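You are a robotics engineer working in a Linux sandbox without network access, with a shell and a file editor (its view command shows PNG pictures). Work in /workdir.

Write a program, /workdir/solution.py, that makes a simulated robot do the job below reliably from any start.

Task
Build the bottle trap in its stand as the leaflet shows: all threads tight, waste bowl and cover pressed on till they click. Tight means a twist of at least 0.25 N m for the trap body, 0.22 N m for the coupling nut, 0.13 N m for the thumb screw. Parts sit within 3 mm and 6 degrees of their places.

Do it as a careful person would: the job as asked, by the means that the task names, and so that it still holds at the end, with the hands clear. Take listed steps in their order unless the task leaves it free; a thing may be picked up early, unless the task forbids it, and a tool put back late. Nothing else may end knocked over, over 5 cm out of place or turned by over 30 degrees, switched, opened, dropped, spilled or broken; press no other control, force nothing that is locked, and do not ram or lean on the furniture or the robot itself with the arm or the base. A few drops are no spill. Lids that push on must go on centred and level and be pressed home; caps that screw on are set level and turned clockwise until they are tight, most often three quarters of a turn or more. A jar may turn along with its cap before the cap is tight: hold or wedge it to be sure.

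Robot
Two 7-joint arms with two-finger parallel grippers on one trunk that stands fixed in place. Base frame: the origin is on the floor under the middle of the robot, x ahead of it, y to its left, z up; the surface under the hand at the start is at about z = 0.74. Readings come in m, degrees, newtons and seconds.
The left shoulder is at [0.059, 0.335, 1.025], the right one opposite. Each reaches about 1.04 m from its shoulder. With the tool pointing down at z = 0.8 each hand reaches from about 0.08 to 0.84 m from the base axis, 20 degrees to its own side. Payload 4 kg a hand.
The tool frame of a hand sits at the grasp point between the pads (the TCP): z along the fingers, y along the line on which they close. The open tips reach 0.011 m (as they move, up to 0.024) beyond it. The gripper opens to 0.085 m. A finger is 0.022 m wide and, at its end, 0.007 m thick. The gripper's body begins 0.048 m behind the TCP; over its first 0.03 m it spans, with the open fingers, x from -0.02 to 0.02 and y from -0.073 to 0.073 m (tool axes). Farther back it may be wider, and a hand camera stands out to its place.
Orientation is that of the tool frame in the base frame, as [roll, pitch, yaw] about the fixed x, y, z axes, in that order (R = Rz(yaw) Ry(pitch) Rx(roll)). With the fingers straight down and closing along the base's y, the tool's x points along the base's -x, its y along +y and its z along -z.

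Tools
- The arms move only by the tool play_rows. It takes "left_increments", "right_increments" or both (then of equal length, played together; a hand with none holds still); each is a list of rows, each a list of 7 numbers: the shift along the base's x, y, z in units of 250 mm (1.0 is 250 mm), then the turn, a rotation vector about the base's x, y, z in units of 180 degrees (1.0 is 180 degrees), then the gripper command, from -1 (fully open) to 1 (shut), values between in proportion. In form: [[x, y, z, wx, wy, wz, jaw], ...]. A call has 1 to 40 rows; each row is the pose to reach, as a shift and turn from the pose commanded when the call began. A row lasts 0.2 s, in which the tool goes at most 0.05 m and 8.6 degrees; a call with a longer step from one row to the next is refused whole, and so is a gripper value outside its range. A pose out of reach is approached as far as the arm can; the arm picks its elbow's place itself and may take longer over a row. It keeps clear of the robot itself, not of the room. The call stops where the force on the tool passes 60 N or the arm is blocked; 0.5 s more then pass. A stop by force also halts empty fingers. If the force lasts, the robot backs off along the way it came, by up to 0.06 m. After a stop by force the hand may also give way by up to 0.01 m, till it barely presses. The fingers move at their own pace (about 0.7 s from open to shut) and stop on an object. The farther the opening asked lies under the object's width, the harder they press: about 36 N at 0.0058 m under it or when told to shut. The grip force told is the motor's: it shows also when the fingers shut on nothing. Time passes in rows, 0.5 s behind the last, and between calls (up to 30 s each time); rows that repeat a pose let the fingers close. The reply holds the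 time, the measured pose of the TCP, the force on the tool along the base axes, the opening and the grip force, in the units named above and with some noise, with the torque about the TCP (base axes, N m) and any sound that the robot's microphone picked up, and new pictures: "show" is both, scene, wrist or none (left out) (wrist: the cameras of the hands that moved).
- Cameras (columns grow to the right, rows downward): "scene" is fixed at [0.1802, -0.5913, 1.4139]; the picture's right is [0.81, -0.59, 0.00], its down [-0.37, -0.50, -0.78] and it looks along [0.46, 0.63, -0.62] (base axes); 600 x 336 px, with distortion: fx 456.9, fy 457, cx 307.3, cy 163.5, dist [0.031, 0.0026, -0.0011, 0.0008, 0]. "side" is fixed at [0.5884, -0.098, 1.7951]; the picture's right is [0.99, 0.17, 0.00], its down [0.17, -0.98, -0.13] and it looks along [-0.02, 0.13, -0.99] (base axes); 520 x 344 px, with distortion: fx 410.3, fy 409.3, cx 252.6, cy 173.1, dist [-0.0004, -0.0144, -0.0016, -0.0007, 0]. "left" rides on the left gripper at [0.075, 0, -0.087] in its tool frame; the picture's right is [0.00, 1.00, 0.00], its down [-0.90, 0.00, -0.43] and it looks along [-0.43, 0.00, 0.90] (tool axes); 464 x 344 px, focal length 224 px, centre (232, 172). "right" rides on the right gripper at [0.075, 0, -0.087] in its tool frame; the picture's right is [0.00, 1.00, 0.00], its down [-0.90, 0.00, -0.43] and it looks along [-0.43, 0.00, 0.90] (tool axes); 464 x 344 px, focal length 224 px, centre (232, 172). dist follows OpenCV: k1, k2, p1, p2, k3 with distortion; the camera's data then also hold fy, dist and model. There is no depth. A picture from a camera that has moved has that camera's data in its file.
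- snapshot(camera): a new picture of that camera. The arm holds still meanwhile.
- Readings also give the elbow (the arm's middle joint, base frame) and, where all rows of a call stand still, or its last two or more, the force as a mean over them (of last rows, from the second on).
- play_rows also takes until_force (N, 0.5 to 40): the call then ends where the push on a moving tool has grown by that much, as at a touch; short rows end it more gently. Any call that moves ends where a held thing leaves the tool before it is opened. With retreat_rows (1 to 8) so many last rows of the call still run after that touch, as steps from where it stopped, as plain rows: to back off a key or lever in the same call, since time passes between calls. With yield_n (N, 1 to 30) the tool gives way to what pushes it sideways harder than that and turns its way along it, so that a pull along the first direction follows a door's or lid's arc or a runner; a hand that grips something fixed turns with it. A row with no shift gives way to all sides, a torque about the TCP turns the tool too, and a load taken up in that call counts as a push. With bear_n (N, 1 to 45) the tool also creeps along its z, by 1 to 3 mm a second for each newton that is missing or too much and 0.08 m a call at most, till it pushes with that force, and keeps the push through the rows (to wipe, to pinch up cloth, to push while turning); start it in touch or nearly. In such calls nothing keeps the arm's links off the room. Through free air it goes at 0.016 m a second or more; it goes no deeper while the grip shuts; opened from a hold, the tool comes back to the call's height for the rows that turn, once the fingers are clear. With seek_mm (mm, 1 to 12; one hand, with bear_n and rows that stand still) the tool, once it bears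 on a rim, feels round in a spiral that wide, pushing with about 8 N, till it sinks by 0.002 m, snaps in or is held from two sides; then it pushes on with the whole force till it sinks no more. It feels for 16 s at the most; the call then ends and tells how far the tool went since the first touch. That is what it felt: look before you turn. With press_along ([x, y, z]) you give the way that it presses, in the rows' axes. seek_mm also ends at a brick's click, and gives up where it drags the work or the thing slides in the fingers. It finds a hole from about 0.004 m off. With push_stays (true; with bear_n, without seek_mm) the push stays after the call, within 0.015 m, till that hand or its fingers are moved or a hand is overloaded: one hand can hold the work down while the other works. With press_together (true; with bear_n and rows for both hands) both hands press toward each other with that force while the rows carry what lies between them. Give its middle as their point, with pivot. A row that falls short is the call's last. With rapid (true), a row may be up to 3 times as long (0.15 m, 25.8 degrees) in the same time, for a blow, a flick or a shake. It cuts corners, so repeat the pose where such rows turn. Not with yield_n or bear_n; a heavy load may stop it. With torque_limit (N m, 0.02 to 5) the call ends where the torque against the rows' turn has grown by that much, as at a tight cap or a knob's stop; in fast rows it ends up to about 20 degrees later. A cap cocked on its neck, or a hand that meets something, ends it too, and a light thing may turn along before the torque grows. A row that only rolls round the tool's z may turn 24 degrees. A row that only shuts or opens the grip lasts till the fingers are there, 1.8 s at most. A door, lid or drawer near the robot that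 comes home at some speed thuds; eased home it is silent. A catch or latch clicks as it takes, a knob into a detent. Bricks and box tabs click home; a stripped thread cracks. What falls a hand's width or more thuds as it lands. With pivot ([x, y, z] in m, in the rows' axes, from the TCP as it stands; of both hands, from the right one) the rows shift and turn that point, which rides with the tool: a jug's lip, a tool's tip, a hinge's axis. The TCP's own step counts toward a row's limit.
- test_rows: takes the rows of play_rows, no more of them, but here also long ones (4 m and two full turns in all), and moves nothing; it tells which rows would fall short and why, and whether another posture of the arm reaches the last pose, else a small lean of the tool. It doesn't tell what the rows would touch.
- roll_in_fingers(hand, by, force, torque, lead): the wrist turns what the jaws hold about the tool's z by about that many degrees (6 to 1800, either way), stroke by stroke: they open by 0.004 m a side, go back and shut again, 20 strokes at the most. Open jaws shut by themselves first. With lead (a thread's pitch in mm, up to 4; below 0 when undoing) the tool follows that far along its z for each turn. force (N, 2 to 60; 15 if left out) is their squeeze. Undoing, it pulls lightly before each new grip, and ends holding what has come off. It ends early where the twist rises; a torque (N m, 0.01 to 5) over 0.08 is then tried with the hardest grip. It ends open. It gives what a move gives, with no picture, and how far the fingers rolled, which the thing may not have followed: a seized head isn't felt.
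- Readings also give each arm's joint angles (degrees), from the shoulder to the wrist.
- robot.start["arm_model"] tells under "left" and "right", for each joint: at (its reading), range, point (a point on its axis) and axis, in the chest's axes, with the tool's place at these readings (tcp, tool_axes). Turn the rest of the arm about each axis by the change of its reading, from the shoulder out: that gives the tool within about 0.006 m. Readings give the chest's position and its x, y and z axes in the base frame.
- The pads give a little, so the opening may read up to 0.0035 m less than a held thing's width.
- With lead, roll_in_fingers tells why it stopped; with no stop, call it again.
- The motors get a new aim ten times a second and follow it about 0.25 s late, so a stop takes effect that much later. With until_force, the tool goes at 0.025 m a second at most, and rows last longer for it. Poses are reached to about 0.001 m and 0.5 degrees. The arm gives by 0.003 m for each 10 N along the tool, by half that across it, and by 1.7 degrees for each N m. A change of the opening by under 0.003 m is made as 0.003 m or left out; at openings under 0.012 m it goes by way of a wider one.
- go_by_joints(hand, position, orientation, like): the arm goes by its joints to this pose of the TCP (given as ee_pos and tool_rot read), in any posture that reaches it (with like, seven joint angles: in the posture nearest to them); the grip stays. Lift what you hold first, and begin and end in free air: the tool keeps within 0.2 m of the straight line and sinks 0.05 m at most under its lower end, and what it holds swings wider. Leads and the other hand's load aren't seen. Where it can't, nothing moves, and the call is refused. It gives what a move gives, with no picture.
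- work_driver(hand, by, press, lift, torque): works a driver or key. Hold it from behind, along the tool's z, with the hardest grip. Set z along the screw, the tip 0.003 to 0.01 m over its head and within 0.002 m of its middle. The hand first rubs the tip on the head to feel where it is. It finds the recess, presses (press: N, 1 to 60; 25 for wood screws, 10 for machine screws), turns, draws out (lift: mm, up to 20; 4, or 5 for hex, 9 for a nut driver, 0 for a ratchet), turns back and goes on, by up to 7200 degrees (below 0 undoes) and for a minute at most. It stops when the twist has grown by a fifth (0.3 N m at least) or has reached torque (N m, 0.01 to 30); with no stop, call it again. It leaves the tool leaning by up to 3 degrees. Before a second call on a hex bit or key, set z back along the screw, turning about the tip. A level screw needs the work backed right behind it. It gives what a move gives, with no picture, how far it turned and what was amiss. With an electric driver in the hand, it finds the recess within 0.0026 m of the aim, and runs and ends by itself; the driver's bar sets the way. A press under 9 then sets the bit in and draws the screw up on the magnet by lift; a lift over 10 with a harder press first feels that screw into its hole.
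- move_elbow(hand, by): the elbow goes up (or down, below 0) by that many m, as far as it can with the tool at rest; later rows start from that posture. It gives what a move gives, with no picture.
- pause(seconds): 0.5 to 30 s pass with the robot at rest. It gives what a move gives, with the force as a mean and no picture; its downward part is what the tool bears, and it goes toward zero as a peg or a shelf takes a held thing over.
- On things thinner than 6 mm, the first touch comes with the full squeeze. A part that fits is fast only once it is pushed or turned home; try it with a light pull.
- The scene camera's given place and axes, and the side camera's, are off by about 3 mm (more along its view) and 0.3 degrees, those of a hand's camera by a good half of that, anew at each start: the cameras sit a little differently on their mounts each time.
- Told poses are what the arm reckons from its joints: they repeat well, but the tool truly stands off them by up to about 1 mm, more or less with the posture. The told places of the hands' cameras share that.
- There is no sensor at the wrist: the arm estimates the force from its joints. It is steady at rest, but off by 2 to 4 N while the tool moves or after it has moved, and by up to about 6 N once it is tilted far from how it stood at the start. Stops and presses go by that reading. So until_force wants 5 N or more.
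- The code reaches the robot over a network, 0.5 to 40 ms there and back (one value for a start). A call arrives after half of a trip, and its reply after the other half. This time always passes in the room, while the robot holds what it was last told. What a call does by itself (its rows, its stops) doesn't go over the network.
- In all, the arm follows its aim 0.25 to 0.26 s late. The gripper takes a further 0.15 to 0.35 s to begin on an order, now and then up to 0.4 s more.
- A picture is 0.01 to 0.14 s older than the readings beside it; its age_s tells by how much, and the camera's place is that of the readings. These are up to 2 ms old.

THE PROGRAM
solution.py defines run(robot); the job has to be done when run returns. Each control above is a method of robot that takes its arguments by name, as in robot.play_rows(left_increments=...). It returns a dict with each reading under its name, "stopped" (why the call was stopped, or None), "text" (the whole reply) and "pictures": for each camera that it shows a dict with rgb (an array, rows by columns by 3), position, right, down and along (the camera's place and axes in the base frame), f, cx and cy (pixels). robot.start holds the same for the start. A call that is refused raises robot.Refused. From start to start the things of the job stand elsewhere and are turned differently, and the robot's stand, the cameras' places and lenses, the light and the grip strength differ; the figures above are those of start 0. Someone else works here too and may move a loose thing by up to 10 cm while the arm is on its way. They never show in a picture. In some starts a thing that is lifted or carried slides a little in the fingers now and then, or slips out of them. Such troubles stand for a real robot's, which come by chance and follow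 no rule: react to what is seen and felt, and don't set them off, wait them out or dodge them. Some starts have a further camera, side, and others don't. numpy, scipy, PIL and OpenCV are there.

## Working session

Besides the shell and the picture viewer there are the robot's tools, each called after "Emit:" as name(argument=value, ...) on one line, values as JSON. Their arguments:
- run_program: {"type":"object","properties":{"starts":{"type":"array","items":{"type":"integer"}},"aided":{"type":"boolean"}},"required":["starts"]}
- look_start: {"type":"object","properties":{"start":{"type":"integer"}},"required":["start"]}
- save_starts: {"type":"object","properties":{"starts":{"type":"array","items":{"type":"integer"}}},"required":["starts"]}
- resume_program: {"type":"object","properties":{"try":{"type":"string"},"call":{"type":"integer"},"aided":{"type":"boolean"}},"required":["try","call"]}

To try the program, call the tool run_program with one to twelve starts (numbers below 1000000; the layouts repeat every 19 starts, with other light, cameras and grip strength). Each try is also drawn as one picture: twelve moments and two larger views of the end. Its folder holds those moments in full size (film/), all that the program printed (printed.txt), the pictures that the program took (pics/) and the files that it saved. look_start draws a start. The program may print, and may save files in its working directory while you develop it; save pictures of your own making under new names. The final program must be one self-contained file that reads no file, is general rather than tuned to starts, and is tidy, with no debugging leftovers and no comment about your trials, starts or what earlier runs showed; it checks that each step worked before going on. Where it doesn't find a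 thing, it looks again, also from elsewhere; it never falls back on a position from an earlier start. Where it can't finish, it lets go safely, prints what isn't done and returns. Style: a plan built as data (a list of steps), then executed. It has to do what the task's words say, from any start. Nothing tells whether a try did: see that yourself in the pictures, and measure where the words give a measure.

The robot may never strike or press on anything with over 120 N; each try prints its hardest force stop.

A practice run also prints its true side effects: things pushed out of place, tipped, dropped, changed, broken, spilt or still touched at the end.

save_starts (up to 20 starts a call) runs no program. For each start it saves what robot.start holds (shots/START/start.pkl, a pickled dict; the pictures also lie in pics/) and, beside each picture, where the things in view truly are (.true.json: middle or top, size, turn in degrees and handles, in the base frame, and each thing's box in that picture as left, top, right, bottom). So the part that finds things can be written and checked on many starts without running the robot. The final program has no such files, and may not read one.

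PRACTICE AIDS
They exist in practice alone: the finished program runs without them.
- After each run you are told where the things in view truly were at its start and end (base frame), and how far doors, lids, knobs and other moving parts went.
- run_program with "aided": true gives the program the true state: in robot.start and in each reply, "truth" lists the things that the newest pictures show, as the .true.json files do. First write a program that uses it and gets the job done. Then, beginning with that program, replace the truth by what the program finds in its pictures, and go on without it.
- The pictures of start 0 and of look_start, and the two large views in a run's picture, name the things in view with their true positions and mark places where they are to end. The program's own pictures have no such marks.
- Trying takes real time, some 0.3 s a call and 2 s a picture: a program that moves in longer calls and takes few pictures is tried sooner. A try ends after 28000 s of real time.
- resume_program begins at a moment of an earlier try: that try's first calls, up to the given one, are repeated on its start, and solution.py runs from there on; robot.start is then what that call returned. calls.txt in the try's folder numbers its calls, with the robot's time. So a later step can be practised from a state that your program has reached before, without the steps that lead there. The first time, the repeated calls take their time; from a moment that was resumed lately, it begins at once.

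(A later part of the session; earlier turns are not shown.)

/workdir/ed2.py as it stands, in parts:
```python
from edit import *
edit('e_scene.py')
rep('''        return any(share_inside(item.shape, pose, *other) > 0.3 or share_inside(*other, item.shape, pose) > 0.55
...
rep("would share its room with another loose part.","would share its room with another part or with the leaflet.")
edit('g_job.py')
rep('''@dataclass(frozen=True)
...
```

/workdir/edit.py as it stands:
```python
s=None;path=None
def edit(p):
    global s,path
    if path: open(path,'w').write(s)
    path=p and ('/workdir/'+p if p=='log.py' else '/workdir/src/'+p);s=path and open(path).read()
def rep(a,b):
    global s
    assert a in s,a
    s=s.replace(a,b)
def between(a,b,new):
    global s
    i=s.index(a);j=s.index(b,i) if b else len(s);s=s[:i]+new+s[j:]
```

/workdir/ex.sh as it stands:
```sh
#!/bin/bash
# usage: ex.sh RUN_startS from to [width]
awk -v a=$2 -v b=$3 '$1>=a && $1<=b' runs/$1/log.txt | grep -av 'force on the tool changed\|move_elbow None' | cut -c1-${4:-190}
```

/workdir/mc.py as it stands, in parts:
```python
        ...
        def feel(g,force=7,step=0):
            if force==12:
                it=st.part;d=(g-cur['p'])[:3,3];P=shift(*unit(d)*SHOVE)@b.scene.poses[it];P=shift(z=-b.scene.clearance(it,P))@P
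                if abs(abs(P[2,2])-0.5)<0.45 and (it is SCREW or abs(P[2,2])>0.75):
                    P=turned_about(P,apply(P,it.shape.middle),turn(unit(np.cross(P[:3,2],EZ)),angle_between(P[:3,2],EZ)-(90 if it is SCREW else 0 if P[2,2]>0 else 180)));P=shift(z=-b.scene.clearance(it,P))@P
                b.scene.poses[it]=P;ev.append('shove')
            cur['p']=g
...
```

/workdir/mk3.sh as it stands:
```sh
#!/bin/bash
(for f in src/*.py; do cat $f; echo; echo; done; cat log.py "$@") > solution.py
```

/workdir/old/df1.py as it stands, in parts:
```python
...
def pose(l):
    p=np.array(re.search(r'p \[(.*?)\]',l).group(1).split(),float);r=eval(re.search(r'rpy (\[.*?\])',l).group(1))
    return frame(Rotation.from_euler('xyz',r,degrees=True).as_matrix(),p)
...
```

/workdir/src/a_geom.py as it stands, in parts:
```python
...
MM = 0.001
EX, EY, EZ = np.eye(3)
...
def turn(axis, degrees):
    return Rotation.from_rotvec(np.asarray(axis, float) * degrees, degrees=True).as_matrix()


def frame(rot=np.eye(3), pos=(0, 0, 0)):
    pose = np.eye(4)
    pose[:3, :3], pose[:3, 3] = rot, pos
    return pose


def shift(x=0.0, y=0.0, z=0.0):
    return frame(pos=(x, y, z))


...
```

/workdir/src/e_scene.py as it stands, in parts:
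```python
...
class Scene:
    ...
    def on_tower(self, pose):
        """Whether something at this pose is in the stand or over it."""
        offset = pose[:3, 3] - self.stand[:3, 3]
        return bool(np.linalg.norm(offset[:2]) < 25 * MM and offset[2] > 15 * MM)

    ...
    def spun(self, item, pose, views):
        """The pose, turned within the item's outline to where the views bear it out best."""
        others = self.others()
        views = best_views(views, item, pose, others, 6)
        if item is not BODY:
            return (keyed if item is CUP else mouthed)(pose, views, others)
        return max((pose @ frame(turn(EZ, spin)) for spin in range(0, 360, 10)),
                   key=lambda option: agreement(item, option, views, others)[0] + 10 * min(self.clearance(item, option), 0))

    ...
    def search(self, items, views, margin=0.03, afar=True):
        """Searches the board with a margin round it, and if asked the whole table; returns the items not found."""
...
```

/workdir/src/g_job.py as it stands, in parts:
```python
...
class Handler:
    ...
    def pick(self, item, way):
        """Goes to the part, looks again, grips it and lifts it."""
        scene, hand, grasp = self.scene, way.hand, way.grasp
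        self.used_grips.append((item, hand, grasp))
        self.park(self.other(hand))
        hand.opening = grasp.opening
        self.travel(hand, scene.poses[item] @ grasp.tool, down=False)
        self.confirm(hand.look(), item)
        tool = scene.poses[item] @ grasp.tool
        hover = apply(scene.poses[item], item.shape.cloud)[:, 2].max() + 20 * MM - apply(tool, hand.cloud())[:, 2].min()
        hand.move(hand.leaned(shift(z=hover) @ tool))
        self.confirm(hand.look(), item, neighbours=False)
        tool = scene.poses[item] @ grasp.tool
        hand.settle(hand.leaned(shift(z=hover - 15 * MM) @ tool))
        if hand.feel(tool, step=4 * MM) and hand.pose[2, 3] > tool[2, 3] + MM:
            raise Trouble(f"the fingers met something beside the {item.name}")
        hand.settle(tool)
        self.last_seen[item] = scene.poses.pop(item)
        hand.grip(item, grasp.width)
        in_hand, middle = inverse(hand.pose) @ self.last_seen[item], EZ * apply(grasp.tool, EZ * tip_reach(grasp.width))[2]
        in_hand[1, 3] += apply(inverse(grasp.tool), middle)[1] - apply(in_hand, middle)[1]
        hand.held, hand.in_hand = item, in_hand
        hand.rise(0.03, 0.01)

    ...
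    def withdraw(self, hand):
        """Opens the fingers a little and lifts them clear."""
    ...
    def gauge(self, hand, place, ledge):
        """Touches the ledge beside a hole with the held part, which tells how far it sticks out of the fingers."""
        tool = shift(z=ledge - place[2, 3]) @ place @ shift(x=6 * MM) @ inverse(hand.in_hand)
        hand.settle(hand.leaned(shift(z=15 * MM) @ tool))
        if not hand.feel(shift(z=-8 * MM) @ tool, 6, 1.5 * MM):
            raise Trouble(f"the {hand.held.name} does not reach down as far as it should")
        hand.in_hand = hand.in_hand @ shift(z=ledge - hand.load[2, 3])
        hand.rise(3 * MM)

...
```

```bash
cd /workdir && ./ex.sh 062_start54 930 1044 220 | head -50; echo; ./ex.sh 062_start56 970 1050 220 | head -40
```

```text
 932 1228.9      confirm: 0.64/0.71 [ 435.7 -176.   764.9] yaw -108.6 tilt 90.0 TRUE [ 459. -180.] yaw 70.0 tilt 90 z [0.754, 0.776]
 935 1231.6      confirm: 0.61/0.71 [ 432.9 -172.5  764.9] yaw -109.5 tilt 90.0 TRUE [ 459. -180.] yaw 70.0 tilt 90 z [0.754, 0.776]
 951 1244.3      grip: r [ 480.1 -188.4  782. ] F[-3.   1.6 -0.7] T[-0.12 -0.35 -0.06] w 18.0 g 32
 956 1253.1    check_held: in hand [-19.2  -0.2  49.1] axis [ 36.94  -0.11 -43.81] | [ 558.1    3.3 1003.3] yaw -29.7 tilt 0.3 TRUE [559.   4.] yaw -136.0 tilt 0 z [1.008, 1.051]
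 956 1253.1    find_tower: shown 0.16 stand 0.82 yaw 0.1/-90.0 | waste strainer 0.74 [585.8  48.9 966.8] yaw -44.9 tilt 0.0 TRUE [587.  50.] yaw -103.0 tilt 0 z [0.967, 0.986]
 966 1263.7    feel: False r [ 583.3   31.  1014.4] F[-4.2 -2.   5.2] T[ 0.   -0.55 -0.41] w 18.0 g 32 goal [ 582.8   31.  1010.9] foot 964.6
 966 1263.7  recover #### Trouble('the thumb screw does not reach down as far as it should')
 968 1265.8    put_away thumb screw
 972 1272.1      check_held: in hand [-18.8  -0.2  49.2] axis [ 36.92  -0.07 -43.82] | [ 510.4 -115.6 1013.9] yaw 70.6 tilt 90.3 TRUE [ 486. -105.] yaw -110.0 tilt 90 z [1.003, 1.025]
 974 1277.0      feel: True r [463.1 -99.  782. ] F[-1.4  0.8  2.4] T[-0.17  0.03  0.12] w 18.0 g 32 goal [463.4 -99.6 778.2] foot 764.9
 974 1277.0      let_go  part [ 510.  -115.8  764.9] yaw 70.6 tilt 90.2
 979 1288.5  place ==== thumb screw
 979 1288.5    pick thumb screw left pitch 40 w 18 cost 3.4 posture [ 0.4  41.72 13.08] -> [ 0.48 39.02 79.7 ]
 983 1297.3      confirm: 0.61/0.71 [ 510.2 -116.5  765. ] yaw 70.5 tilt 90.0 TRUE [ 486. -106.] yaw -109.0 tilt 90 z [0.754, 0.777]
 987 1301.8      confirm: 0.56/0.71 [ 507.  -112.2  764.9] yaw 70.7 tilt 90.1 TRUE [ 486. -106.] yaw -109.0 tilt 90 z [0.754, 0.777]
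1003 1315.3      grip: l [459.7 -95.1 782.5] F[ 0.6  0.6 -1. ] T[-0.22  0.11  0.  ] w 18.0 g 32
1008 1324.7    check_held: in hand [-22.1   1.8  52.3] axis [ 36.79   0.23 -43.93] | [555.5  96.9 998.9] yaw -149.8 tilt 0.1 TRUE [557.  97.] yaw 100.0 tilt 1 z [1.002, 1.046]
1008 1324.7    find_tower: shown 0.18 stand 0.82 yaw 0.1/-90.0 | waste strainer 0.68 [585.2  51.1 966.8] yaw -44.9 tilt 0.0 TRUE [587.  50.] yaw -103.0 tilt 0 z [0.967, 0.986]
1018 1335.2    feel: True l [ 573.2   63.6 1020.7] F[3.4 0.5 0.4] T[-0.15  0.48 -0.2 ] w 18.0 g 32 goal [ 573.4   63.5 1015.3] foot 966.4
1027 1343.3    feel: False l [ 579.    66.7 1014.7] F[ 1.8 -0.5  4.3] T[ 0.04  0.38 -0.04] w 18.0 g 32 goal [ 578.6   66.5 1011.3] foot 963.1
1027 1343.3    let_go  part [585.3  51.1 963.1] yaw -150.4 tilt 0.2
1044 1364.5      find_tower: shown 0.55 stand 0.82 yaw 0.1/-90.0 | waste strainer 0.61 [585.8  51.3 967. ] yaw -44.9 tilt 0.0 TRUE [587.  51.] yaw -103.0 tilt 0 z [0.967, 0.986]
1044 1364.5    examine: True 0.72/0.71 [585.8  51.3 963.6] yaw -150.4 tilt 0.0 TRUE [587.  50.] yaw 99.0 tilt 0 z [0.964, 1.007]
1044 1364.5  wring ==== thumb screw

 974 1325.5      confirm: 0.46/0.50 [ 479.5 -193.9  764.8] yaw 96.1 tilt 90.0 TRUE [ 456. -197.] yaw 93.0 tilt 90 z [0.754, 0.776]
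 977 1328.4      confirm: 0.56/0.50 [ 482.4 -192.9  764.9] yaw 93.8 tilt 90.0 TRUE [ 456. -197.] yaw 93.0 tilt 90 z [0.754, 0.776]
 992 1340.9      grip: l [ 432.6 -196.4  782.5] F[ 2.2 -0.7  1.5] T[0.16 0.22 0.42] w 18.0 g 27
 997 1350.2    check_held: in hand [-21.1  -1.3  51.7] axis [ 36.87   0.12 -43.86] | [ 560.1    2.2 1000.4] yaw -149.5 tilt 0.1 TRUE [559.   2.] yaw 137.0 tilt 0 z [1.008, 1.051]
 997 1350.2    find_tower: shown 0.14 stand 0.79 yaw 0.2/-90.0 | waste strainer 0.67 [586.6 -45.2 966.9] yaw 75.2 tilt 0.0 TRUE [586. -48.] yaw -11.0 tilt 0 z [0.967, 0.986]
1007 1360.9    feel: False l [ 571.9  -34.5 1015.2] F[2.4 0.9 4.5] T[ 0.   -0.02 -0.06] w 18.0 g 27 goal [ 571.8  -34.  1014.2] foot 962.1
1007 1360.9  recover #### Trouble('the thumb screw does not reach down as far as it should')
1009 1363.0    put_away thumb screw
1014 1373.5      check_held: in hand [-20.1   1.1  53.8] axis [ 36.78   0.06 -43.94] | [ 587.3  187.3 1012.3] yaw 34.1 tilt 90.0 TRUE [570. 212.] yaw 34.0 tilt 90 z [1.003, 1.026]
1016 1378.1      feel: False l [553.7 231.  782.1] F[1.4 0.5 6.5] T[0.16 0.03 0.04] w 18.0 g 27 goal [553.8 231.9 779.9] foot 763.1
1016 1378.1      let_go  part [585.  186.8 763.1] yaw 34.0 tilt 90.1
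1021 1386.6  place ==== thumb screw
1021 1386.6    pick thumb screw left pitch 40 w 18 cost 4.8 posture [  0.38  47.63 -11.61] -> [ 0.52 34.47 63.38]
1025 1392.1      confirm: 0.56/0.50 [585.  187.6 764.8] yaw 33.8 tilt 90.0 TRUE [565. 209.] yaw -146.0 tilt 90 z [0.755, 0.775]
1028 1395.1      confirm: 0.61/0.50 [579.1 188.8 764.7] yaw 33.8 tilt 90.0 TRUE [565. 209.] yaw -146.0 tilt 90 z [0.755, 0.775]
1044 1408.3      grip: l [547.8 235.1 781.9] F[ 1.8 -0.2  1.5] T[ 0.11 -0.05 -0.07] w 17.6 g 27
1048 1418.0    ! play_rows stopped in row 4 (left hand): the held thing left the tool; the commanded pose is now the measured one heard: thud
1048 1418.0    SHORT l [ 549.5   74.4 1056. ] F[1.6 0.6 1.4] T[ 0.06 -0.03 -0.12] w 0.0 g 21 near 32 44 [ 549.9   74.7 1056.4] gap [0.58 0.37] posture [ 0.47 41.05 29.15] last [ 550.5   17.4 1059.6] [ 0.5  39.92 64.5 ] q
1048 1418.0  recover #### Trouble('the thumb screw has left the fingers')
1050 1420.1    let_go  part [ 548.1   43.8 1006.2] yaw -108.1 tilt 31.9
```

```bash
cd /workdir && cat u2.py lib.py | head -60 && cat > /tmp/e.py <<'EOF'
from edit import *
edit('e_scene.py')
rep('''        return max((pose @ frame(turn(EZ, spin)) for spin in range(0, 360, 10)),
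''','''        flips = (np.eye(4), frame(turn(EX, 180), EZ * 63 * MM))
        return max((pose @ flip @ frame(turn(EZ, spin)) for flip in flips for spin in range(0, 360, 10)),
''')
edit('g_job.py')
rep('''        if hand.feel(tool, step=4 * MM) and hand.pose[2, 3] > tool[2, 3] + MM:
''','''        if hand.feel(tool, step=4 * MM) and hand.pose[2, 3] > tool[2, 3] + MM:
            self.withdraw(hand)
            if not scene.on_tower(scene.poses[item]):
                self.search([item])
''')
rep("shift(z=-8 * MM) @ tool, 6, 1.5 * MM","shift(z=-14 * MM) @ tool, 6, 1.5 * MM")
edit(None)
EOF
PYTHONPATH=. python /tmp/e.py
```

```text
from lib import *
import sys
def scene_at(run,call):
    V=loadrun(run);S=pickle.load(open(f'/workdir/runs/{run}/states.pkl','rb'));D=[d for k,d in S.items() if k<=call][-1]
    v=[v for v in V if v['call']<=call][-1];nm=lambda d:{BYNAME[i]:x for i,x in d.items()}
    sc=Scene(v['board'],v['stand']);sc.poses,sc.scores,sc.built,sc.backdrop=nm(v['poses']),nm(D['scores']),[BYNAME[n] for n in D['built']],np.float64(D['backdrop'])
    return V,sc
def pstr(P): return '%s yaw %.0f tilt %.0f'%((P[:3,3]*1000).round(),heading(P[:3,0]),angle_between(P[:3,2],EZ))
if __name__=='__main__':
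    run,a,b,name=sys.argv[1],int(sys.argv[2]),int(sys.argv[3]),sys.argv[4];it=[p for p in PARTS if name in p.name][0]
    V,sc=scene_at(run,b);views=[mkview(v) for v in V if a<=v['call']<=b];sc.fallen.add(it)
    _so=shared_out
    def shared_out(items,finds):
        for f in sorted(finds,key=lambda f:-f[0])[:5]: print('   %.2f'%f[0],pstr(f[1]))
        return _so(items,finds)
    import lib;lib.shared_out=shared_out
    t0=time.time();print(len(views),'views; base score %.2f'%sc.scores[it],len(sc.search([it],views)),'%.0fs'%(time.time()-t0))
    t=[v for v in V if v['call']<=b][-1]['truth'][it.name];print(it in sc.poses and pstr(sc.poses[it]),'TRUE',t['centre'],t['tilt'],t['yaw'])
import glob as _g
for _f in sorted(_g.glob('/workdir/src/*.py')): exec(compile(open(_f).read(),_f,'exec'))
import json,pickle,time
np.set_printoptions(suppress=True,precision=3,linewidth=220)
BYNAME={p.name:p for p in PARTS};BYNAME['trap stand']=STAND;BYNAME['trap parts board']=BOARD
def truth_of(s):
    d={}
    for f in _g.glob(f'/workdir/shots/{s%19}/pics/*.true.json'):
        for t in json.load(open(f))['things']: d[t['name']]=t
    return d
def true_pose(t):
    it=BYNAME[t['name']];c=np.array(t['centre'])
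    if it is BOARD: return frame(turn(EZ,t['yaw']+90),[c[0],c[1],t['foot_top_z'][0]+0.016])
    if it is STAND: return frame(turn(EZ,t['yaw']+90),[c[0],c[1],t['foot_top_z'][0]])
    if t['tilt']>20: return None
    R=turn(EZ,t['yaw']+(90 if it is CUP else 0))
    if it is BODY: c=c-R[:,0]*0.02
    return frame(R,[c[0],c[1],t['foot_top_z'][0]])
def load005(s):
    D=pickle.load(open(f'/workdir/runs/005_start{s}/views.pkl','rb'))
    return D['truth'],[(v['side'],v['tag'],View(v['pic'],frame(v['R'],v['p']),v['w'],np.eye(4))) for v in D['views']]
def drawon(view,items,scale=2,crop=None,mask=False):
    im=np.clip(view.raw[:,:,::-1],0,255).astype(np.uint8)
    if mask: im[~view.free]=im[~view.free]//2+np.array([60,0,0],np.uint8)
    im=cv2.resize(im,None,fx=scale,fy=scale,interpolation=cv2.INTER_CUBIC)
    for sh,P in items:
        uv=view.project(apply(P,view.outline(sh,P,pixels=5/scale)[0]))
        for q in (uv+0.5)*scale-0.5: cv2.circle(im,(int(round(q[0])),int(round(q[1]))),0 if scale<2.5 else 1,(255,0,255),-1)
    if crop is not None: im=im[int(crop[1]*scale):int(crop[3]*scale),int(crop[0]*scale):int(crop[2]*scale)]
    return im[::-1,::-1].copy()
def grid(ims,cols,out='/workdir/v/a.png'):
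    h=max(i.shape[0] for i in ims);w=max(i.shape[1] for i in ims)
    ims=[cv2.copyMakeBorder(i,0,h-i.shape[0],0,w-i.shape[1],0) for i in ims]
    while len(ims)%cols: ims.append(np.zeros_like(ims[0]))
    cv2.imwrite(out,np.vstack([np.hstack(ims[i:i+cols]) for i in range(0,len(ims),cols)]))
def six(P): return np.r_[P[:3,3]*1000,rotation_vector(P[:3,:3])]
def loadv(path):
    D=pickle.load(open(_g.glob(f'/workdir/runs/{path}/views.pkl')[0],'rb'))
    return D['truth'],[(v['side'],v['tag'],View(v['pic'],frame(v['R'],v['p']),v['w'],np.eye(4))) for v in D['views']]
def loadrun(run):
    d=(_g.glob(f'/workdir/runs/{run}/')+_g.glob(f'/workdir/runs/{run}*/'))[0];V=pickle.load(open(d+'views.pkl','rb'))
    fs=[f for f in sorted(_g.glob(d+'pics/*.png'),key=lambda f:int(f.split('/')[-1].split('_')[0])) if not f.split('/')[-1].startswith('000_') and 'scene' not in f]
```

```bash
cd /workdir && cat > /tmp/e.py <<'EOF'
from edit import *
edit('e_scene.py')
rep('''        flips = (np.eye(4), frame(turn(EX, 180), EZ * 63 * MM))
''','''        flips = [np.eye(4)] + [frame(turn(EX, 180), EZ * 63 * MM)] * bool(abs(pose[2, 2]) < 0.5)
''')
edit(None)
EOF
PYTHONPATH=. python /tmp/e.py; grep -n "survey" -A16 runs/062_start55/log.txt | cut -c1-150 | grep -i "body\|survey"; python u2.py 062_start55 0 60 body; for r in 51 52 54 56; do grep -m1 "trap body" runs/062_start$r/log.txt | cut -c1-150;  python u2.py 062_start$r 0 60 body | tail -1; done
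```

```text
10:  45  116.9  survey: 
24-      trap body      0.53 [657.5 239.8 786.3] yaw -45.4 tilt 90.4 TRUE [693. 248.] yaw -43.0 tilt 90 z [0.727, 0.826]
   0.48 [656. 243. 785.] yaw -46 tilt 90
   0.39 [703. 288. 776.] yaw -34 tilt 95
   0.33 [666. 249. 772.] yaw -173 tilt 88
   0.31 [692. 298. 787.] yaw 156 tilt 90
   0.30 [663. 251. 832.] yaw -36 tilt 180
12 views; base score 0.53 0 14s
[704. 290. 789.] yaw -43 tilt 93 TRUE [0.693, 0.248, 0.776] 90 -43.0
      trap body      0.79 [661.1 287.1 786.4] yaw -42.7 tilt 90.5 TRUE [648. 245.] yaw -43.0 tilt 90 z [0.741, 0.821]
[661. 285. 787.] yaw -43 tilt 91 TRUE [0.648, 0.245, 0.781] 90 -43.0
      trap body      0.68 [650.3 378.3 786.6] yaw 21.9 tilt 90.7 TRUE [682. 349.] yaw 21.0 tilt 90 z [0.73, 0.825]
      trap body      0.81 [644.  347.  787.4] yaw 4.6 tilt 91.3 TRUE [667. 309.] yaw 4.0 tilt 90 z [0.736, 0.823]
[644. 347. 788.] yaw 5 tilt 92 TRUE [0.667, 0.309, 0.779] 90 4.0
      trap body      0.76 [682.3 188.6 786.4] yaw -124.5 tilt 90.2 TRUE [640. 192.] yaw -126.0 tilt 90 z [0.741, 0.821]
[682. 189. 786.] yaw -124 tilt 90 TRUE [0.64, 0.192, 0.781] 90 -126.0Traceback (most recent call last):
  File "/workdir/u2.py", line 11, in <module>
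    V,sc=scene_at(run,b);views=[mkview(v) for v in V if a<=v['call']<=b];sc.fallen.add(it)
         ~~~~~~~~^^^^^^^
  File "/workdir/u2.py", line 4, in scene_at
    V=loadrun(run);S=pickle.load(open(f'/workdir/runs/{run}/states.pkl','rb'));D=[d for k,d in S.items() if k<=call][-1]
                                                                                 ~~~~~~~~~~~~~~~~~~~~~~~~~~~~~~~~~~~^^^^
IndexError: list index out of range
```

```bash
cd /workdir && ./mk3.sh && free -m && (nohup bash -c 'for i in $(seq 1 70); do sleep 60; echo $(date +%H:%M) $(free -m | sed -n 2p) "|" $(ps -eo rss,comm --sort=-rss | head -14 | tail -13 | awk "{printf \"%d \", \$1/1024}"); done' > /tmp/mem.txt 2>&1 &) ; sleep 1; echo ok
```

```text
               total        used        free      shared  buff/cache   available
Mem:            3984         380        3390          13         456        3604
Swap:              0           0           0
ok
```

Emit:
run_program(starts=[57,58,59,60,61,62,63,65,66,67], aided=true)

```text
start 57: the program ran to its end; ended at 1528 s after 1165 calls; force stops 0; side effects: none; picture: runs/063_start57/film.png
truly, at the start (base frame, m): trap cup middle [0.511, 0.181, 0.785], turned -90.0 degrees; hair sieve middle [0.601, 0.181, 0.78], turned -90.0 degrees; cup seal middle [0.691, 0.181, 0.765], turned -90.0 degrees; dip pipe middle [0.513, 0.086, 0.819], turned -21.0 degrees; pipe washer middle [0.511, 0.271, 0.766], turned -90.0 degrees; slip ring middle [0.511, 0.356, 0.765], turned -90.0 degrees; waste gasket middle [0.601, -0.079, 0.765], turned -90.0 degrees; fibre washer middle [0.691, -0.079, 0.765], turned -90.0 degrees; waste strainer middle [0.553, -0.219, 0.765], turned 159.0 degrees; trap body middle [0.691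, 0.291, 0.794], turned 90.0 degrees; coupling nut middle [0.576, 0.321, 0.77], turned 169.0 degrees; waste bowl middle [0.511, -0.079, 0.78], turned -90.0 degrees; thumb screw middle [0.705, -0.267, 0.765], turned -179.0 degrees; waste cover middle [0.638, -0.216, 0.765], turned 0.0 degrees; trap stand middle [0.636, 0.051, 0.773], turned -90.0 degrees; trap parts board middle [0.596, 0.051, 0.759], turned -90.0 degrees
truly, at the end (base frame, m): trap cup middle [0.638, 0.051, 0.805], turned -152.0 degrees; hair sieve middle [0.637, 0.052, 0.819], turned -168.0 degrees; cup seal middle [0.638, 0.051, 0.818], turned -87.0 degrees; dip pipe middle [0.637, 0.051, 0.888], turned -82.0 degrees; pipe washer middle [0.638, 0.051, 0.903], turned -138.0 degrees; slip ring middle [0.638, 0.051, 0.909], turned -122.0 degrees; waste gasket middle [0.637, 0.051, 0.976], turned -102.0 degrees; fibre washer middle [0.637, 0.051, 0.981], turned -102.0 degrees; waste strainer middle [0.637, 0.051, 0.976], turned -140.0 degrees; trap body middle [0.639, 0.031, 0.859], turned -85.0 degrees; coupling nut middle [0.638, 0.051, 0.901], turned 90.0 degrees; waste bowl middle [0.638, 0.051, 0.958], turned -142.0 degrees; thumb screw middle [0.638, 0.051, 0.979], turned 129.0 degrees; waste cover middle [0.638, 0.051, 0.999], turned 52.0 degrees; brown mailer left front ear middle [0.469, -0.511, 0.741], turned to -0.0 degrees (shut 90.0, open 0.0); brown mailer front wall middle [0.468, -0.627, 0.741], turned to 0.0 degrees (shut 90.0, open 0.0)
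truly, parts that move: brown mailer left front ear turns from 90 (shut) to 0 (open) degrees: -0 at the start, -0 to -0 on the way, -0 at the end; brown mailer left wall top turns from 90 (shut) to 0 (open) degrees: 0 at the start, 0 to 0 on the way, 0 at the end; brown mailer front wall turns from 90 (shut) to 0 (open) degrees: 0 at the start, 0 to 0 on the way, 0 at the end; brown mailer left inner wall turns from 90 (shut) to 0 (open) degrees: 0 at the start, 0 to 0 on the way, 0 at the end
The bottle trap is built.

start 58: the program ran to its end; ended at 1581 s after 1167 calls; force stops 0; side effects: none; picture: runs/063_start58/film.png
truly, at the start (base frame, m): trap cup middle [0.459, -0.011, 0.785], turned -23.0 degrees; hair sieve middle [0.491, 0.117, 0.78], turned 179.0 degrees; cup seal middle [0.641, 0.131, 0.765], turned -90.0 degrees; dip pipe middle [0.547, 0.255, 0.819], turned 146.0 degrees; pipe washer middle [0.461, 0.221, 0.766], turned -90.0 degrees; slip ring middle [0.461, 0.306, 0.765], turned -90.0 degrees; waste gasket middle [0.551, -0.129, 0.765], turned -90.0 degrees; fibre washer middle [0.641, -0.129, 0.765], turned -90.0 degrees; waste strainer middle [0.487, -0.256, 0.765], turned -54.0 degrees; trap body middle [0.641, 0.241, 0.794], turned 90.0 degrees; coupling nut middle [0.641, 0.339, 0.77], turned 60.0 degrees; waste bowl middle [0.461, -0.129, 0.78], turned -90.0 degrees; thumb screw middle [0.662, -0.206, 0.765], turned 86.0 degrees; waste cover middle [0.632, -0.294, 0.765], turned -53.0 degrees; trap stand middle [0.586, 0.001, 0.773], turned -90.0 degrees; trap parts board middle [0.546, 0.001, 0.759], turned -90.0 degrees
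truly, at the end (base frame, m): trap cup middle [0.587, 0.001, 0.805], turned -32.0 degrees; hair sieve middle [0.586, 0.001, 0.819], turned 118.0 degrees; cup seal middle [0.587, 0.001, 0.818], turned -122.0 degrees; dip pipe middle [0.587, 0.001, 0.888], turned 65.0 degrees; pipe washer middle [0.587, 0.001, 0.903], turned -135.0 degrees; waste gasket middle [0.587, 0.001, 0.976], turned -92.0 degrees; fibre washer middle [0.587, 0.001, 0.981], turned -92.0 degrees; waste strainer middle [0.587, 0.001, 0.976], turned 3.0 degrees; trap body middle [0.587, -0.019, 0.859], turned -88.0 degrees; coupling nut middle [0.587, 0.001, 0.901], turned -43.0 degrees; waste bowl middle [0.587, 0.001, 0.958], turned -2.0 degrees; thumb screw middle [0.587, 0.001, 0.979], turned 109.0 degrees; waste cover middle [0.587, 0.001, 0.999], turned 37.0 degrees; cup divider middle [0.593, 0.634, 0.806], turned -90.0 degrees; brown mailer left front ear middle [0.42, -0.561, 0.741], turned to -0.0 degrees (shut 90.0, open 0.0); brown mailer left outer wall middle [0.509, -0.552, 0.741], turned to -0.0 degrees (shut 90.0, open 0.0)
truly, parts that move: brown mailer left inner wall turns from 90 (shut) to 0 (open) degrees: 0 at the start, 0 to 0 on the way, 0 at the end; brown mailer left wall top turns from 90 (shut) to 0 (open) degrees: 0 at the start, 0 to 0 on the way, 0 at the end; brown mailer left front ear turns from 90 (shut) to 0 (open) degrees: -0 at the start, -0 to -0 on the way, -0 at the end; brown mailer left outer wall turns from 90 (shut) to 0 (open) degrees: -0 at the start, -0 to -0 on the way, -0 at the end
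The bottle trap is built.

start 59: the program ran to its end; ended at 1937 s after 1432 calls; force stops 0; side effects: none; picture: runs/063_start59/film.png
truly, at the start (base frame, m): trap cup middle [0.461, 0.181, 0.785], turned -90.0 degrees; hair sieve middle [0.551, 0.181, 0.78], turned -90.0 degrees; cup seal middle [0.641, 0.181, 0.765], turned -90.0 degrees; dip pipe middle [0.623, 0.267, 0.819], turned -53.0 degrees; pipe washer middle [0.461, 0.271, 0.766], turned -90.0 degrees; slip ring middle [0.461, 0.356, 0.765], turned -90.0 degrees; waste gasket middle [0.551, -0.079, 0.765], turned -90.0 degrees; fibre washer middle [0.641, -0.079, 0.765], turned -90.0 degrees; waste strainer middle [0.456, -0.228, 0.765], turned 28.0 degrees; trap body middle [0.637, 0.352, 0.781], turned -2.0 degrees; coupling nut middle [0.543, 0.391, 0.77], turned -122.0 degrees; waste bowl middle [0.461, -0.079, 0.78], turned -90.0 degrees; thumb screw middle [0.477, 0.039, 0.765], turned 21.0 degrees; waste cover middle [0.667, -0.196, 0.765], turned 148.0 degrees; trap parts board middle [0.546, 0.051, 0.759], turned -90.0 degrees; trap stand middle [0.586, 0.051, 0.773], turned -90.0 degrees
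truly, at the end (base frame, m): trap cup middle [0.587, 0.05, 0.805], turned -152.0 degrees; hair sieve middle [0.588, 0.05, 0.819], turned -167.0 degrees; cup seal middle [0.587, 0.05, 0.818], turned -107.0 degrees; dip pipe middle [0.587, 0.05, 0.888], turned -109.0 degrees; pipe washer middle [0.587, 0.05, 0.903], turned -140.0 degrees; slip ring middle [0.588, 0.05, 0.909], turned -83.0 degrees; waste gasket middle [0.587, 0.05, 0.976], turned -107.0 degrees; fibre washer middle [0.587, 0.05, 0.981], turned -129.0 degrees; waste strainer middle [0.587, 0.05, 0.976], turned 91.0 degrees; trap body middle [0.588, 0.03, 0.859], turned -88.0 degrees; coupling nut middle [0.587, 0.05, 0.901], turned 134.0 degrees; waste bowl middle [0.587, 0.05, 0.958], turned -171.0 degrees; thumb screw middle [0.587, 0.05, 0.979], turned -11.0 degrees; waste cover middle [0.587, 0.05, 0.999], turned -138.0 degrees; brown mailer left front ear middle [0.419, -0.511, 0.741], turned to -0.0 degrees (shut 90.0, open 0.0); cup divider middle [0.593, 0.684, 0.806], turned -90.0 degrees
truly, parts that move: brown mailer left front ear turns from 90 (shut) to 0 (open) degrees: -0 at the start, -0 to -0 on the way, -0 at the end; brown mailer left wall top turns from 90 (shut) to 0 (open) degrees: 0 at the start, 0 to 0 on the way, 0 at the end; brown mailer left outer wall turns from 90 (shut) to 0 (open) degrees: -0 at the start, -0 to -0 on the way, -0 at the end; brown mailer left inner wall turns from 90 (shut) to 0 (open) degrees: 0 at the start, 0 to 0 on the way, 0 at the end
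The bottle trap is built.

start 60: the program ran to its end; ended at 1983 s after 1416 calls; force stops 0; side effects: none; picture: runs/063_start60/film.png
truly, at the start (base frame, m): trap cup middle [0.511, 0.081, 0.785], turned -90.0 degrees; hair sieve middle [0.586, 0.11, 0.78], turned -15.0 degrees; cup seal middle [0.691, 0.081, 0.765], turned -90.0 degrees; dip pipe middle [0.601, 0.171, 0.819], turned -90.0 degrees; pipe washer middle [0.511, 0.171, 0.766], turned -90.0 degrees; slip ring middle [0.511, 0.256, 0.765], turned -90.0 degrees; waste gasket middle [0.601, -0.179, 0.765], turned -90.0 degrees; fibre washer middle [0.691, -0.179, 0.765], turned -90.0 degrees; waste strainer middle [0.526, -0.265, 0.765], turned -136.0 degrees; trap body middle [0.679, 0.189, 0.781], turned -93.0 degrees; coupling nut middle [0.686, 0.299, 0.77], turned -109.0 degrees; waste bowl middle [0.685, -0.343, 0.78], turned 93.0 degrees; thumb screw middle [0.53, -0.153, 0.765], turned -88.0 degrees; waste cover middle [0.537, -0.365, 0.765], turned -23.0 degrees; trap parts board middle [0.596, -0.049, 0.759], turned -90.0 degrees; trap stand middle [0.636, -0.049, 0.773], turned -90.0 degrees
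truly, at the end (base frame, m): trap cup middle [0.638, -0.048, 0.805], turned -33.0 degrees; hair sieve middle [0.638, -0.048, 0.819], turned 28.0 degrees; cup seal middle [0.637, -0.048, 0.818], turned -78.0 degrees; dip pipe middle [0.639, -0.049, 0.888], turned -162.0 degrees; pipe washer middle [0.639, -0.048, 0.903], turned -70.0 degrees; slip ring middle [0.639, -0.049, 0.909], turned -129.0 degrees; waste gasket middle [0.639, -0.048, 0.976], turned -95.0 degrees; fibre washer middle [0.639, -0.048, 0.981], turned -95.0 degrees; waste strainer middle [0.639, -0.049, 0.976], turned -82.0 degrees; trap body middle [0.638, -0.069, 0.859], turned -89.0 degrees; coupling nut middle [0.638, -0.048, 0.901], turned 160.0 degrees; waste bowl middle [0.639, -0.049, 0.958], turned -179.0 degrees; thumb screw middle [0.639, -0.049, 0.979], turned -17.0 degrees; waste cover middle [0.639, -0.049, 0.999], turned 67.0 degrees; cup divider middle [0.643, 0.584, 0.806], turned -90.0 degrees; brown mailer left front ear middle [0.47, -0.611, 0.741], turned to -0.0 degrees (shut 90.0, open 0.0)
truly, parts that move: brown mailer left inner wall turns from 90 (shut) to 0 (open) degrees: 0 at the start, 0 to 0 on the way, 0 at the end; brown mailer left front ear turns from 90 (shut) to 0 (open) degrees: -0 at the start, -0 to -0 on the way, -0 at the end; brown mailer left wall top turns from 90 (shut) to 0 (open) degrees: 0 at the start, 0 to 0 on the way, 0 at the end
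The bottle trap is built.

start 61: the program ran to its end; ended at 1964 s after 1349 calls; force stops 0; side effects: none; picture: runs/063_start61/film.png
truly, at the start (base frame, m): trap cup middle [0.511, 0.081, 0.785], turned -90.0 degrees; hair sieve middle [0.601, 0.081, 0.78], turned -90.0 degrees; cup seal middle [0.691, 0.081, 0.765], turned -90.0 degrees; dip pipe middle [0.601, 0.171, 0.819], turned -90.0 degrees; pipe washer middle [0.511, 0.171, 0.766], turned -90.0 degrees; slip ring middle [0.511, 0.256, 0.765], turned -90.0 degrees; waste gasket middle [0.601, -0.179, 0.765], turned -90.0 degrees; fibre washer middle [0.691, -0.179, 0.765], turned -90.0 degrees; waste strainer middle [0.68, -0.364, 0.765], turned 157.0 degrees; trap body middle [0.693, 0.241, 0.781], turned 77.0 degrees; coupling nut middle [0.595, 0.3, 0.77], turned -111.0 degrees; waste bowl middle [0.704, -0.263, 0.78], turned -169.0 degrees; thumb screw middle [0.64, -0.25, 0.765], turned 5.0 degrees; waste cover middle [0.51, -0.073, 0.765], turned 152.0 degrees; trap stand middle [0.636, -0.049, 0.773], turned -90.0 degrees; trap parts board middle [0.596, -0.049, 0.759], turned -90.0 degrees
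truly, at the end (base frame, m): trap cup middle [0.636, -0.048, 0.805], turned -91.0 degrees; hair sieve middle [0.636, -0.047, 0.819], turned -46.0 degrees; cup seal middle [0.636, -0.047, 0.818], turned -120.0 degrees; dip pipe middle [0.636, -0.048, 0.888], turned -155.0 degrees; pipe washer middle [0.636, -0.048, 0.903], turned -82.0 degrees; slip ring middle [0.635, -0.048, 0.909], turned -111.0 degrees; waste gasket middle [0.635, -0.048, 0.976], turned -96.0 degrees; fibre washer middle [0.636, -0.048, 0.981], turned -95.0 degrees; waste strainer middle [0.635, -0.048, 0.976], turned -135.0 degrees; trap body middle [0.637, -0.068, 0.859], turned -87.0 degrees; coupling nut middle [0.636, -0.048, 0.901], turned 159.0 degrees; waste bowl middle [0.636, -0.048, 0.958], turned -78.0 degrees; thumb screw middle [0.636, -0.048, 0.979], turned 122.0 degrees; waste cover middle [0.636, -0.048, 0.999], turned -88.0 degrees; cup divider middle [0.643, 0.584, 0.806], turned -90.0 degrees; brown mailer left front ear middle [0.47, -0.611, 0.741], turned to -0.0 degrees (shut 90.0, open 0.0)
truly, parts that move: brown mailer left inner wall turns from 90 (shut) to 0 (open) degrees: 0 at the start, 0 to 0 on the way, 0 at the end; brown mailer left front ear turns from 90 (shut) to 0 (open) degrees: -0 at the start, -0 to -0 on the way, -0 at the end
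The bottle trap is built.

start 62: the program ran to its end; ended at 1721 s after 1279 calls; force stops 0; side effects: none; picture: runs/063_start62/film.png
truly, at the start (base frame, m): trap cup middle [0.51, -0.166, 0.785], turned 88.0 degrees; hair sieve middle [0.71, 0.284, 0.78], turned -87.0 degrees; cup seal middle [0.691, 0.081, 0.765], turned -90.0 degrees; dip pipe middle [0.625, 0.203, 0.819], turned -100.0 degrees; pipe washer middle [0.511, 0.171, 0.766], turned -90.0 degrees; slip ring middle [0.511, 0.256, 0.765], turned -90.0 degrees; waste gasket middle [0.601, -0.179, 0.765], turned -90.0 degrees; fibre washer middle [0.691, -0.179, 0.765], turned -90.0 degrees; waste strainer middle [0.511, -0.269, 0.765], turned -90.0 degrees; trap body middle [0.748, 0.163, 0.775], turned -180.0 degrees; coupling nut middle [0.523, 0.08, 0.77], turned 165.0 degrees; waste bowl middle [0.507, -0.086, 0.78], turned -82.0 degrees; thumb screw middle [0.561, -0.326, 0.765], turned -47.0 degrees; waste cover middle [0.688, -0.307, 0.765], turned -170.0 degrees; fudge box middle [0.646, -0.462, 0.749], turned -3.0 degrees; brown mailer left inner wall middle [0.559, -0.533, 0.741], turned to 0.0 degrees (shut 90.0, open 0.0)
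truly, at the end (base frame, m): trap cup middle [0.637, -0.048, 0.805], turned 147.0 degrees; hair sieve middle [0.637, -0.048, 0.819], turned -171.0 degrees; cup seal middle [0.636, -0.047, 0.818], turned -123.0 degrees; dip pipe middle [0.636, -0.048, 0.888], turned -166.0 degrees; pipe washer middle [0.636, -0.048, 0.903], turned -97.0 degrees; slip ring middle [0.636, -0.048, 0.909], turned -126.0 degrees; waste gasket middle [0.636, -0.048, 0.976], turned -106.0 degrees; fibre washer middle [0.636, -0.048, 0.981], turned -83.0 degrees; waste strainer middle [0.636, -0.048, 0.976], turned -23.0 degrees; trap body middle [0.637, -0.068, 0.859], turned -88.0 degrees; coupling nut middle [0.637, -0.048, 0.901], turned -162.0 degrees; waste bowl middle [0.636, -0.048, 0.958], turned -36.0 degrees; thumb screw middle [0.636, -0.048, 0.979], turned 49.0 degrees; waste cover middle [0.636, -0.048, 0.999], turned -80.0 degrees; cup divider middle [0.643, 0.584, 0.806], turned -90.0 degrees; brown mailer left front ear middle [0.47, -0.611, 0.741], turned to -0.0 degrees (shut 90.0, open 0.0)
truly, parts that move: brown mailer left inner wall turns from 90 (shut) to 0 (open) degrees: 0 at the start, 0 to 0 on the way, 0 at the end; brown mailer left front ear turns from 90 (shut) to 0 (open) degrees: -0 at the start, -0 to -0 on the way, -0 at the end
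The bottle trap is built.

start 63: the program ran to its end; ended at 1316 s after 950 calls; force stops 0; side effects: none; picture: runs/063_start63/film.png
truly, at the start (base frame, m): trap cup middle [0.47, 0.108, 0.785], turned -178.0 degrees; hair sieve middle [0.485, 0.178, 0.78], turned -89.0 degrees; cup seal middle [0.641, 0.181, 0.765], turned -90.0 degrees; dip pipe middle [0.551, 0.271, 0.819], turned -90.0 degrees; pipe washer middle [0.461, 0.271, 0.766], turned -90.0 degrees; slip ring middle [0.461, 0.356, 0.765], turned -90.0 degrees; waste gasket middle [0.551, -0.079, 0.765], turned -90.0 degrees; fibre washer middle [0.641, -0.079, 0.765], turned -90.0 degrees; waste strainer middle [0.453, -0.262, 0.765], turned 142.0 degrees; trap body middle [0.678, 0.332, 0.78], turned -40.0 degrees; coupling nut middle [0.545, 0.341, 0.77], turned -105.0 degrees; waste bowl middle [0.461, -0.079, 0.78], turned -90.0 degrees; thumb screw middle [0.483, -0.021, 0.765], turned 23.0 degrees; waste cover middle [0.652, -0.206, 0.765], turned -124.0 degrees; trap stand middle [0.586, 0.051, 0.773], turned -90.0 degrees; trap parts board middle [0.546, 0.051, 0.759], turned -90.0 degrees
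truly, at the end (base frame, m): trap cup middle [0.586, 0.051, 0.805], turned 89.0 degrees; hair sieve middle [0.586, 0.05, 0.819], turned -164.0 degrees; cup seal middle [0.586, 0.051, 0.818], turned -114.0 degrees; dip pipe middle [0.586, 0.05, 0.888], turned -179.0 degrees; pipe washer middle [0.586, 0.05, 0.903], turned -134.0 degrees; slip ring middle [0.586, 0.05, 0.909], turned -126.0 degrees; waste gasket middle [0.462, -0.232, 0.771], turned -115.0 degrees; fibre washer middle [0.641, -0.079, 0.765], turned -90.0 degrees; waste strainer middle [0.453, -0.262, 0.765], turned 142.0 degrees; trap body middle [0.587, 0.031, 0.859], turned -88.0 degrees; coupling nut middle [0.586, 0.051, 0.901], turned 173.0 degrees; waste bowl middle [0.586, 0.05, 0.958], turned -133.0 degrees; thumb screw middle [0.485, -0.02, 0.765], turned 32.0 degrees; waste cover middle [0.652, -0.206, 0.765], turned -124.0 degrees; brown mailer left front ear middle [0.42, -0.511, 0.741], turned to -0.0 degrees (shut 90.0, open 0.0); brown mailer left outer wall middle [0.509, -0.502, 0.741], turned to -0.0 degrees (shut 90.0, open 0.0)
truly, parts that move: brown mailer left front ear turns from 90 (shut) to 0 (open) degrees: -0 at the start, -0 to -0 on the way, -0 at the end; brown mailer left wall top turns from 90 (shut) to 0 (open) degrees: 0 at the start, 0 to 0 on the way, 0 at the end; brown mailer left outer wall turns from 90 (shut) to 0 (open) degrees: -0 at the start, -0 to -0 on the way, -0 at the end; brown mailer left inner wall turns from 90 (shut) to 0 (open) degrees: 0 at the start, 0 to 0 on the way, 0 at the end
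Stopped: not to be seen: waste gasket. Not done: place the waste gasket, place the fibre washer, place the waste strainer, place the thumb screw, wring the thumb screw, place the waste cover, press the waste cover

start 65: the program ran to its end; ended at 1084 s after 742 calls; force stops 0; side effects: none; picture: runs/063_start65/film.png
truly, at the start (base frame, m): trap cup middle [0.557, -0.099, 0.785], turned -154.0 degrees; hair sieve middle [0.666, 0.048, 0.78], turned 123.0 degrees; cup seal middle [0.741, 0.031, 0.765], turned -90.0 degrees; dip pipe middle [0.621, 0.14, 0.819], turned -90.0 degrees; pipe washer middle [0.561, 0.121, 0.766], turned -90.0 degrees; slip ring middle [0.561, 0.206, 0.765], turned -90.0 degrees; waste gasket middle [0.651, -0.229, 0.765], turned -90.0 degrees; fibre washer middle [0.741, -0.229, 0.765], turned -90.0 degrees; waste strainer middle [0.599, -0.383, 0.765], turned -127.0 degrees; trap body middle [0.734, 0.189, 0.781], turned -107.0 degrees; coupling nut middle [0.651, 0.206, 0.77], turned -90.0 degrees; waste bowl middle [0.561, -0.229, 0.78], turned -90.0 degrees; thumb screw middle [0.704, -0.317, 0.765], turned 70.0 degrees; waste cover middle [0.778, -0.372, 0.765], turned -140.0 degrees; trap parts board middle [0.646, -0.099, 0.759], turned -90.0 degrees; trap stand middle [0.686, -0.099, 0.773], turned -90.0 degrees
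truly, at the end (base frame, m): trap cup middle [0.686, -0.099, 0.805], turned -152.0 degrees; hair sieve middle [0.687, -0.098, 0.819], turned 148.0 degrees; cup seal middle [0.686, -0.098, 0.818], turned -71.0 degrees; dip pipe middle [0.686, -0.098, 0.888], turned -48.0 degrees; pipe washer middle [0.686, -0.098, 0.903], turned -68.0 degrees; slip ring middle [0.176, 0.052, 0.048], turned -56.0 degrees; waste gasket middle [0.651, -0.229, 0.765], turned -90.0 degrees; fibre washer middle [0.741, -0.229, 0.765], turned -90.0 degrees; waste strainer middle [0.599, -0.383, 0.765], turned -127.0 degrees; trap body middle [0.686, -0.119, 0.859], turned -90.0 degrees; coupling nut middle [0.651, 0.206, 0.77], turned -90.0 degrees; waste bowl middle [0.561, -0.229, 0.78], turned -90.0 degrees; thumb screw middle [0.707, -0.317, 0.765], turned 10.0 degrees; waste cover middle [0.778, -0.372, 0.765], turned -140.0 degrees; brown mailer left front ear middle [0.52, -0.661, 0.741], turned to -0.0 degrees (shut 90.0, open 0.0); cup divider middle [0.693, 0.534, 0.806], turned -90.0 degrees
truly, parts that move: brown mailer left inner wall turns from 90 (shut) to 0 (open) degrees: 0 at the start, 0 to 0 on the way, 0 at the end; brown mailer left front ear turns from 90 (shut) to 0 (open) degrees: -0 at the start, -0 to -0 on the way, -0 at the end
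Stopped: not to be seen: slip ring. Not done: place the slip ring, place the coupling nut, screw the coupling nut, place the waste bowl, press the waste bowl, place the waste gasket, place the fibre washer, place the waste strainer, place the thumb screw, wring the thumb screw, place the waste cover, press the waste cover

start 66: the program ran to its end; ended at 1704 s after 1279 calls; force stops 0; side effects: none; picture: runs/063_start66/film.png
truly, at the start (base frame, m): trap cup middle [0.461, 0.131, 0.785], turned -90.0 degrees; hair sieve middle [0.454, 0.034, 0.78], turned -23.0 degrees; cup seal middle [0.641, 0.131, 0.765], turned -90.0 degrees; dip pipe middle [0.63, 0.334, 0.819], turned 134.0 degrees; pipe washer middle [0.461, 0.221, 0.766], turned -90.0 degrees; slip ring middle [0.461, 0.306, 0.765], turned -90.0 degrees; waste gasket middle [0.551, -0.129, 0.765], turned -90.0 degrees; fibre washer middle [0.641, -0.129, 0.765], turned -90.0 degrees; waste strainer middle [0.477, -0.217, 0.765], turned 134.0 degrees; trap body middle [0.641, 0.241, 0.794], turned 90.0 degrees; coupling nut middle [0.551, 0.306, 0.77], turned -90.0 degrees; waste bowl middle [0.459, -0.087, 0.78], turned -21.0 degrees; thumb screw middle [0.586, -0.302, 0.765], turned -118.0 degrees; waste cover middle [0.652, -0.279, 0.765], turned 11.0 degrees; trap stand middle [0.586, 0.001, 0.773], turned -90.0 degrees; trap parts board middle [0.546, 0.001, 0.759], turned -90.0 degrees
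truly, at the end (base frame, m): trap cup middle [0.587, 0.001, 0.805], turned -152.0 degrees; hair sieve middle [0.588, 0.001, 0.819], turned -82.0 degrees; cup seal middle [0.588, 0.001, 0.818], turned -119.0 degrees; dip pipe middle [0.588, 0.0, 0.888], turned 37.0 degrees; pipe washer middle [0.588, 0.0, 0.903], turned -139.0 degrees; slip ring middle [0.588, 0.001, 0.909], turned 117.0 degrees; waste gasket middle [0.587, 0.001, 0.976], turned -101.0 degrees; fibre washer middle [0.587, 0.001, 0.981], turned -101.0 degrees; waste strainer middle [0.587, 0.001, 0.976], turned -179.0 degrees; trap body middle [0.589, -0.019, 0.859], turned -85.0 degrees; coupling nut middle [0.588, 0.001, 0.901], turned 170.0 degrees; waste bowl middle [0.588, 0.0, 0.958], turned 38.0 degrees; thumb screw middle [0.588, 0.0, 0.979], turned 66.0 degrees; waste cover middle [0.588, 0.0, 0.999], turned 101.0 degrees; cup divider middle [0.593, 0.634, 0.806], turned -90.0 degrees; brown mailer left front ear middle [0.42, -0.561, 0.741], turned to -0.0 degrees (shut 90.0, open 0.0)
truly, parts that move: brown mailer left inner wall turns from 90 (shut) to 0 (open) degrees: 0 at the start, 0 to 0 on the way, 0 at the end; brown mailer left wall top turns from 90 (shut) to 0 (open) degrees: 0 at the start, 0 to 0 on the way, 0 at the end; brown mailer left front ear turns from 90 (shut) to 0 (open) degrees: -0 at the start, -0 to -0 on the way, -0 at the end; brown mailer left outer wall turns from 90 (shut) to 0 (open) degrees: -0 at the start, -0 to -0 on the way, -0 at the end
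The bottle trap is built.

start 67: the program ran to its end; ended at 1878 s after 1386 calls; force stops 0; side effects: none; picture: runs/063_start67/film.png
truly, at the start (base frame, m): trap cup middle [0.517, 0.127, 0.785], turned -2.0 degrees; hair sieve middle [0.601, 0.181, 0.78], turned -90.0 degrees; cup seal middle [0.691, 0.181, 0.765], turned -90.0 degrees; dip pipe middle [0.601, 0.271, 0.819], turned -90.0 degrees; pipe washer middle [0.511, 0.271, 0.766], turned -90.0 degrees; slip ring middle [0.511, 0.356, 0.765], turned -90.0 degrees; waste gasket middle [0.601, -0.079, 0.765], turned -90.0 degrees; fibre washer middle [0.691, -0.079, 0.765], turned -90.0 degrees; waste strainer middle [0.505, -0.223, 0.765], turned 92.0 degrees; trap body middle [0.715, 0.309, 0.781], turned 63.0 degrees; coupling nut middle [0.577, 0.384, 0.77], turned 5.0 degrees; waste bowl middle [0.511, -0.079, 0.78], turned -90.0 degrees; thumb screw middle [0.606, -0.271, 0.765], turned 38.0 degrees; waste cover middle [0.723, -0.255, 0.765], turned 38.0 degrees; trap stand middle [0.636, 0.051, 0.773], turned -90.0 degrees; trap parts board middle [0.596, 0.051, 0.759], turned -90.0 degrees
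truly, at the end (base frame, m): trap cup middle [0.637, 0.052, 0.805], turned -92.0 degrees; hair sieve middle [0.637, 0.051, 0.819], turned 167.0 degrees; cup seal middle [0.637, 0.052, 0.818], turned 141.0 degrees; dip pipe middle [0.637, 0.051, 0.888], turned 179.0 degrees; pipe washer middle [0.637, 0.051, 0.903], turned -136.0 degrees; slip ring middle [0.637, 0.051, 0.909], turned 116.0 degrees; waste gasket middle [0.637, 0.051, 0.976], turned -100.0 degrees; fibre washer middle [0.637, 0.051, 0.981], turned -100.0 degrees; waste strainer middle [0.637, 0.051, 0.976], turned 35.0 degrees; trap body middle [0.638, 0.031, 0.859], turned -88.0 degrees; coupling nut middle [0.637, 0.052, 0.901], turned -103.0 degrees; waste bowl middle [0.637, 0.051, 0.958], turned -135.0 degrees; thumb screw middle [0.637, 0.051, 0.979], turned 111.0 degrees; waste cover middle [0.637, 0.051, 0.999], turned 96.0 degrees; brown mailer left front ear middle [0.47, -0.511, 0.741], turned to -0.0 degrees (shut 90.0, open 0.0); brown mailer front wall middle [0.469, -0.627, 0.741], turned to 0.0 degrees (shut 90.0, open 0.0)
truly, parts that move: brown mailer left inner wall turns from 90 (shut) to 0 (open) degrees: 0 at the start, 0 to 0 on the way, 0 at the end; brown mailer left front ear turns from 90 (shut) to 0 (open) degrees: -0 at the start, -0 to -0 on the way, -0 at the end; brown mailer front wall turns from 90 (shut) to 0 (open) degrees: 0 at the start, 0 to 0 on the way, 0 at the end; brown mailer left wall top turns from 90 (shut) to 0 (open) degrees: 0 at the start, 0 to 0 on the way, 0 at the end; brown mailer left outer wall turns from 90 (shut) to 0 (open) degrees: -0 at the start, -0 to -0 on the way, -0 at the end
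The bottle trap is built.
```

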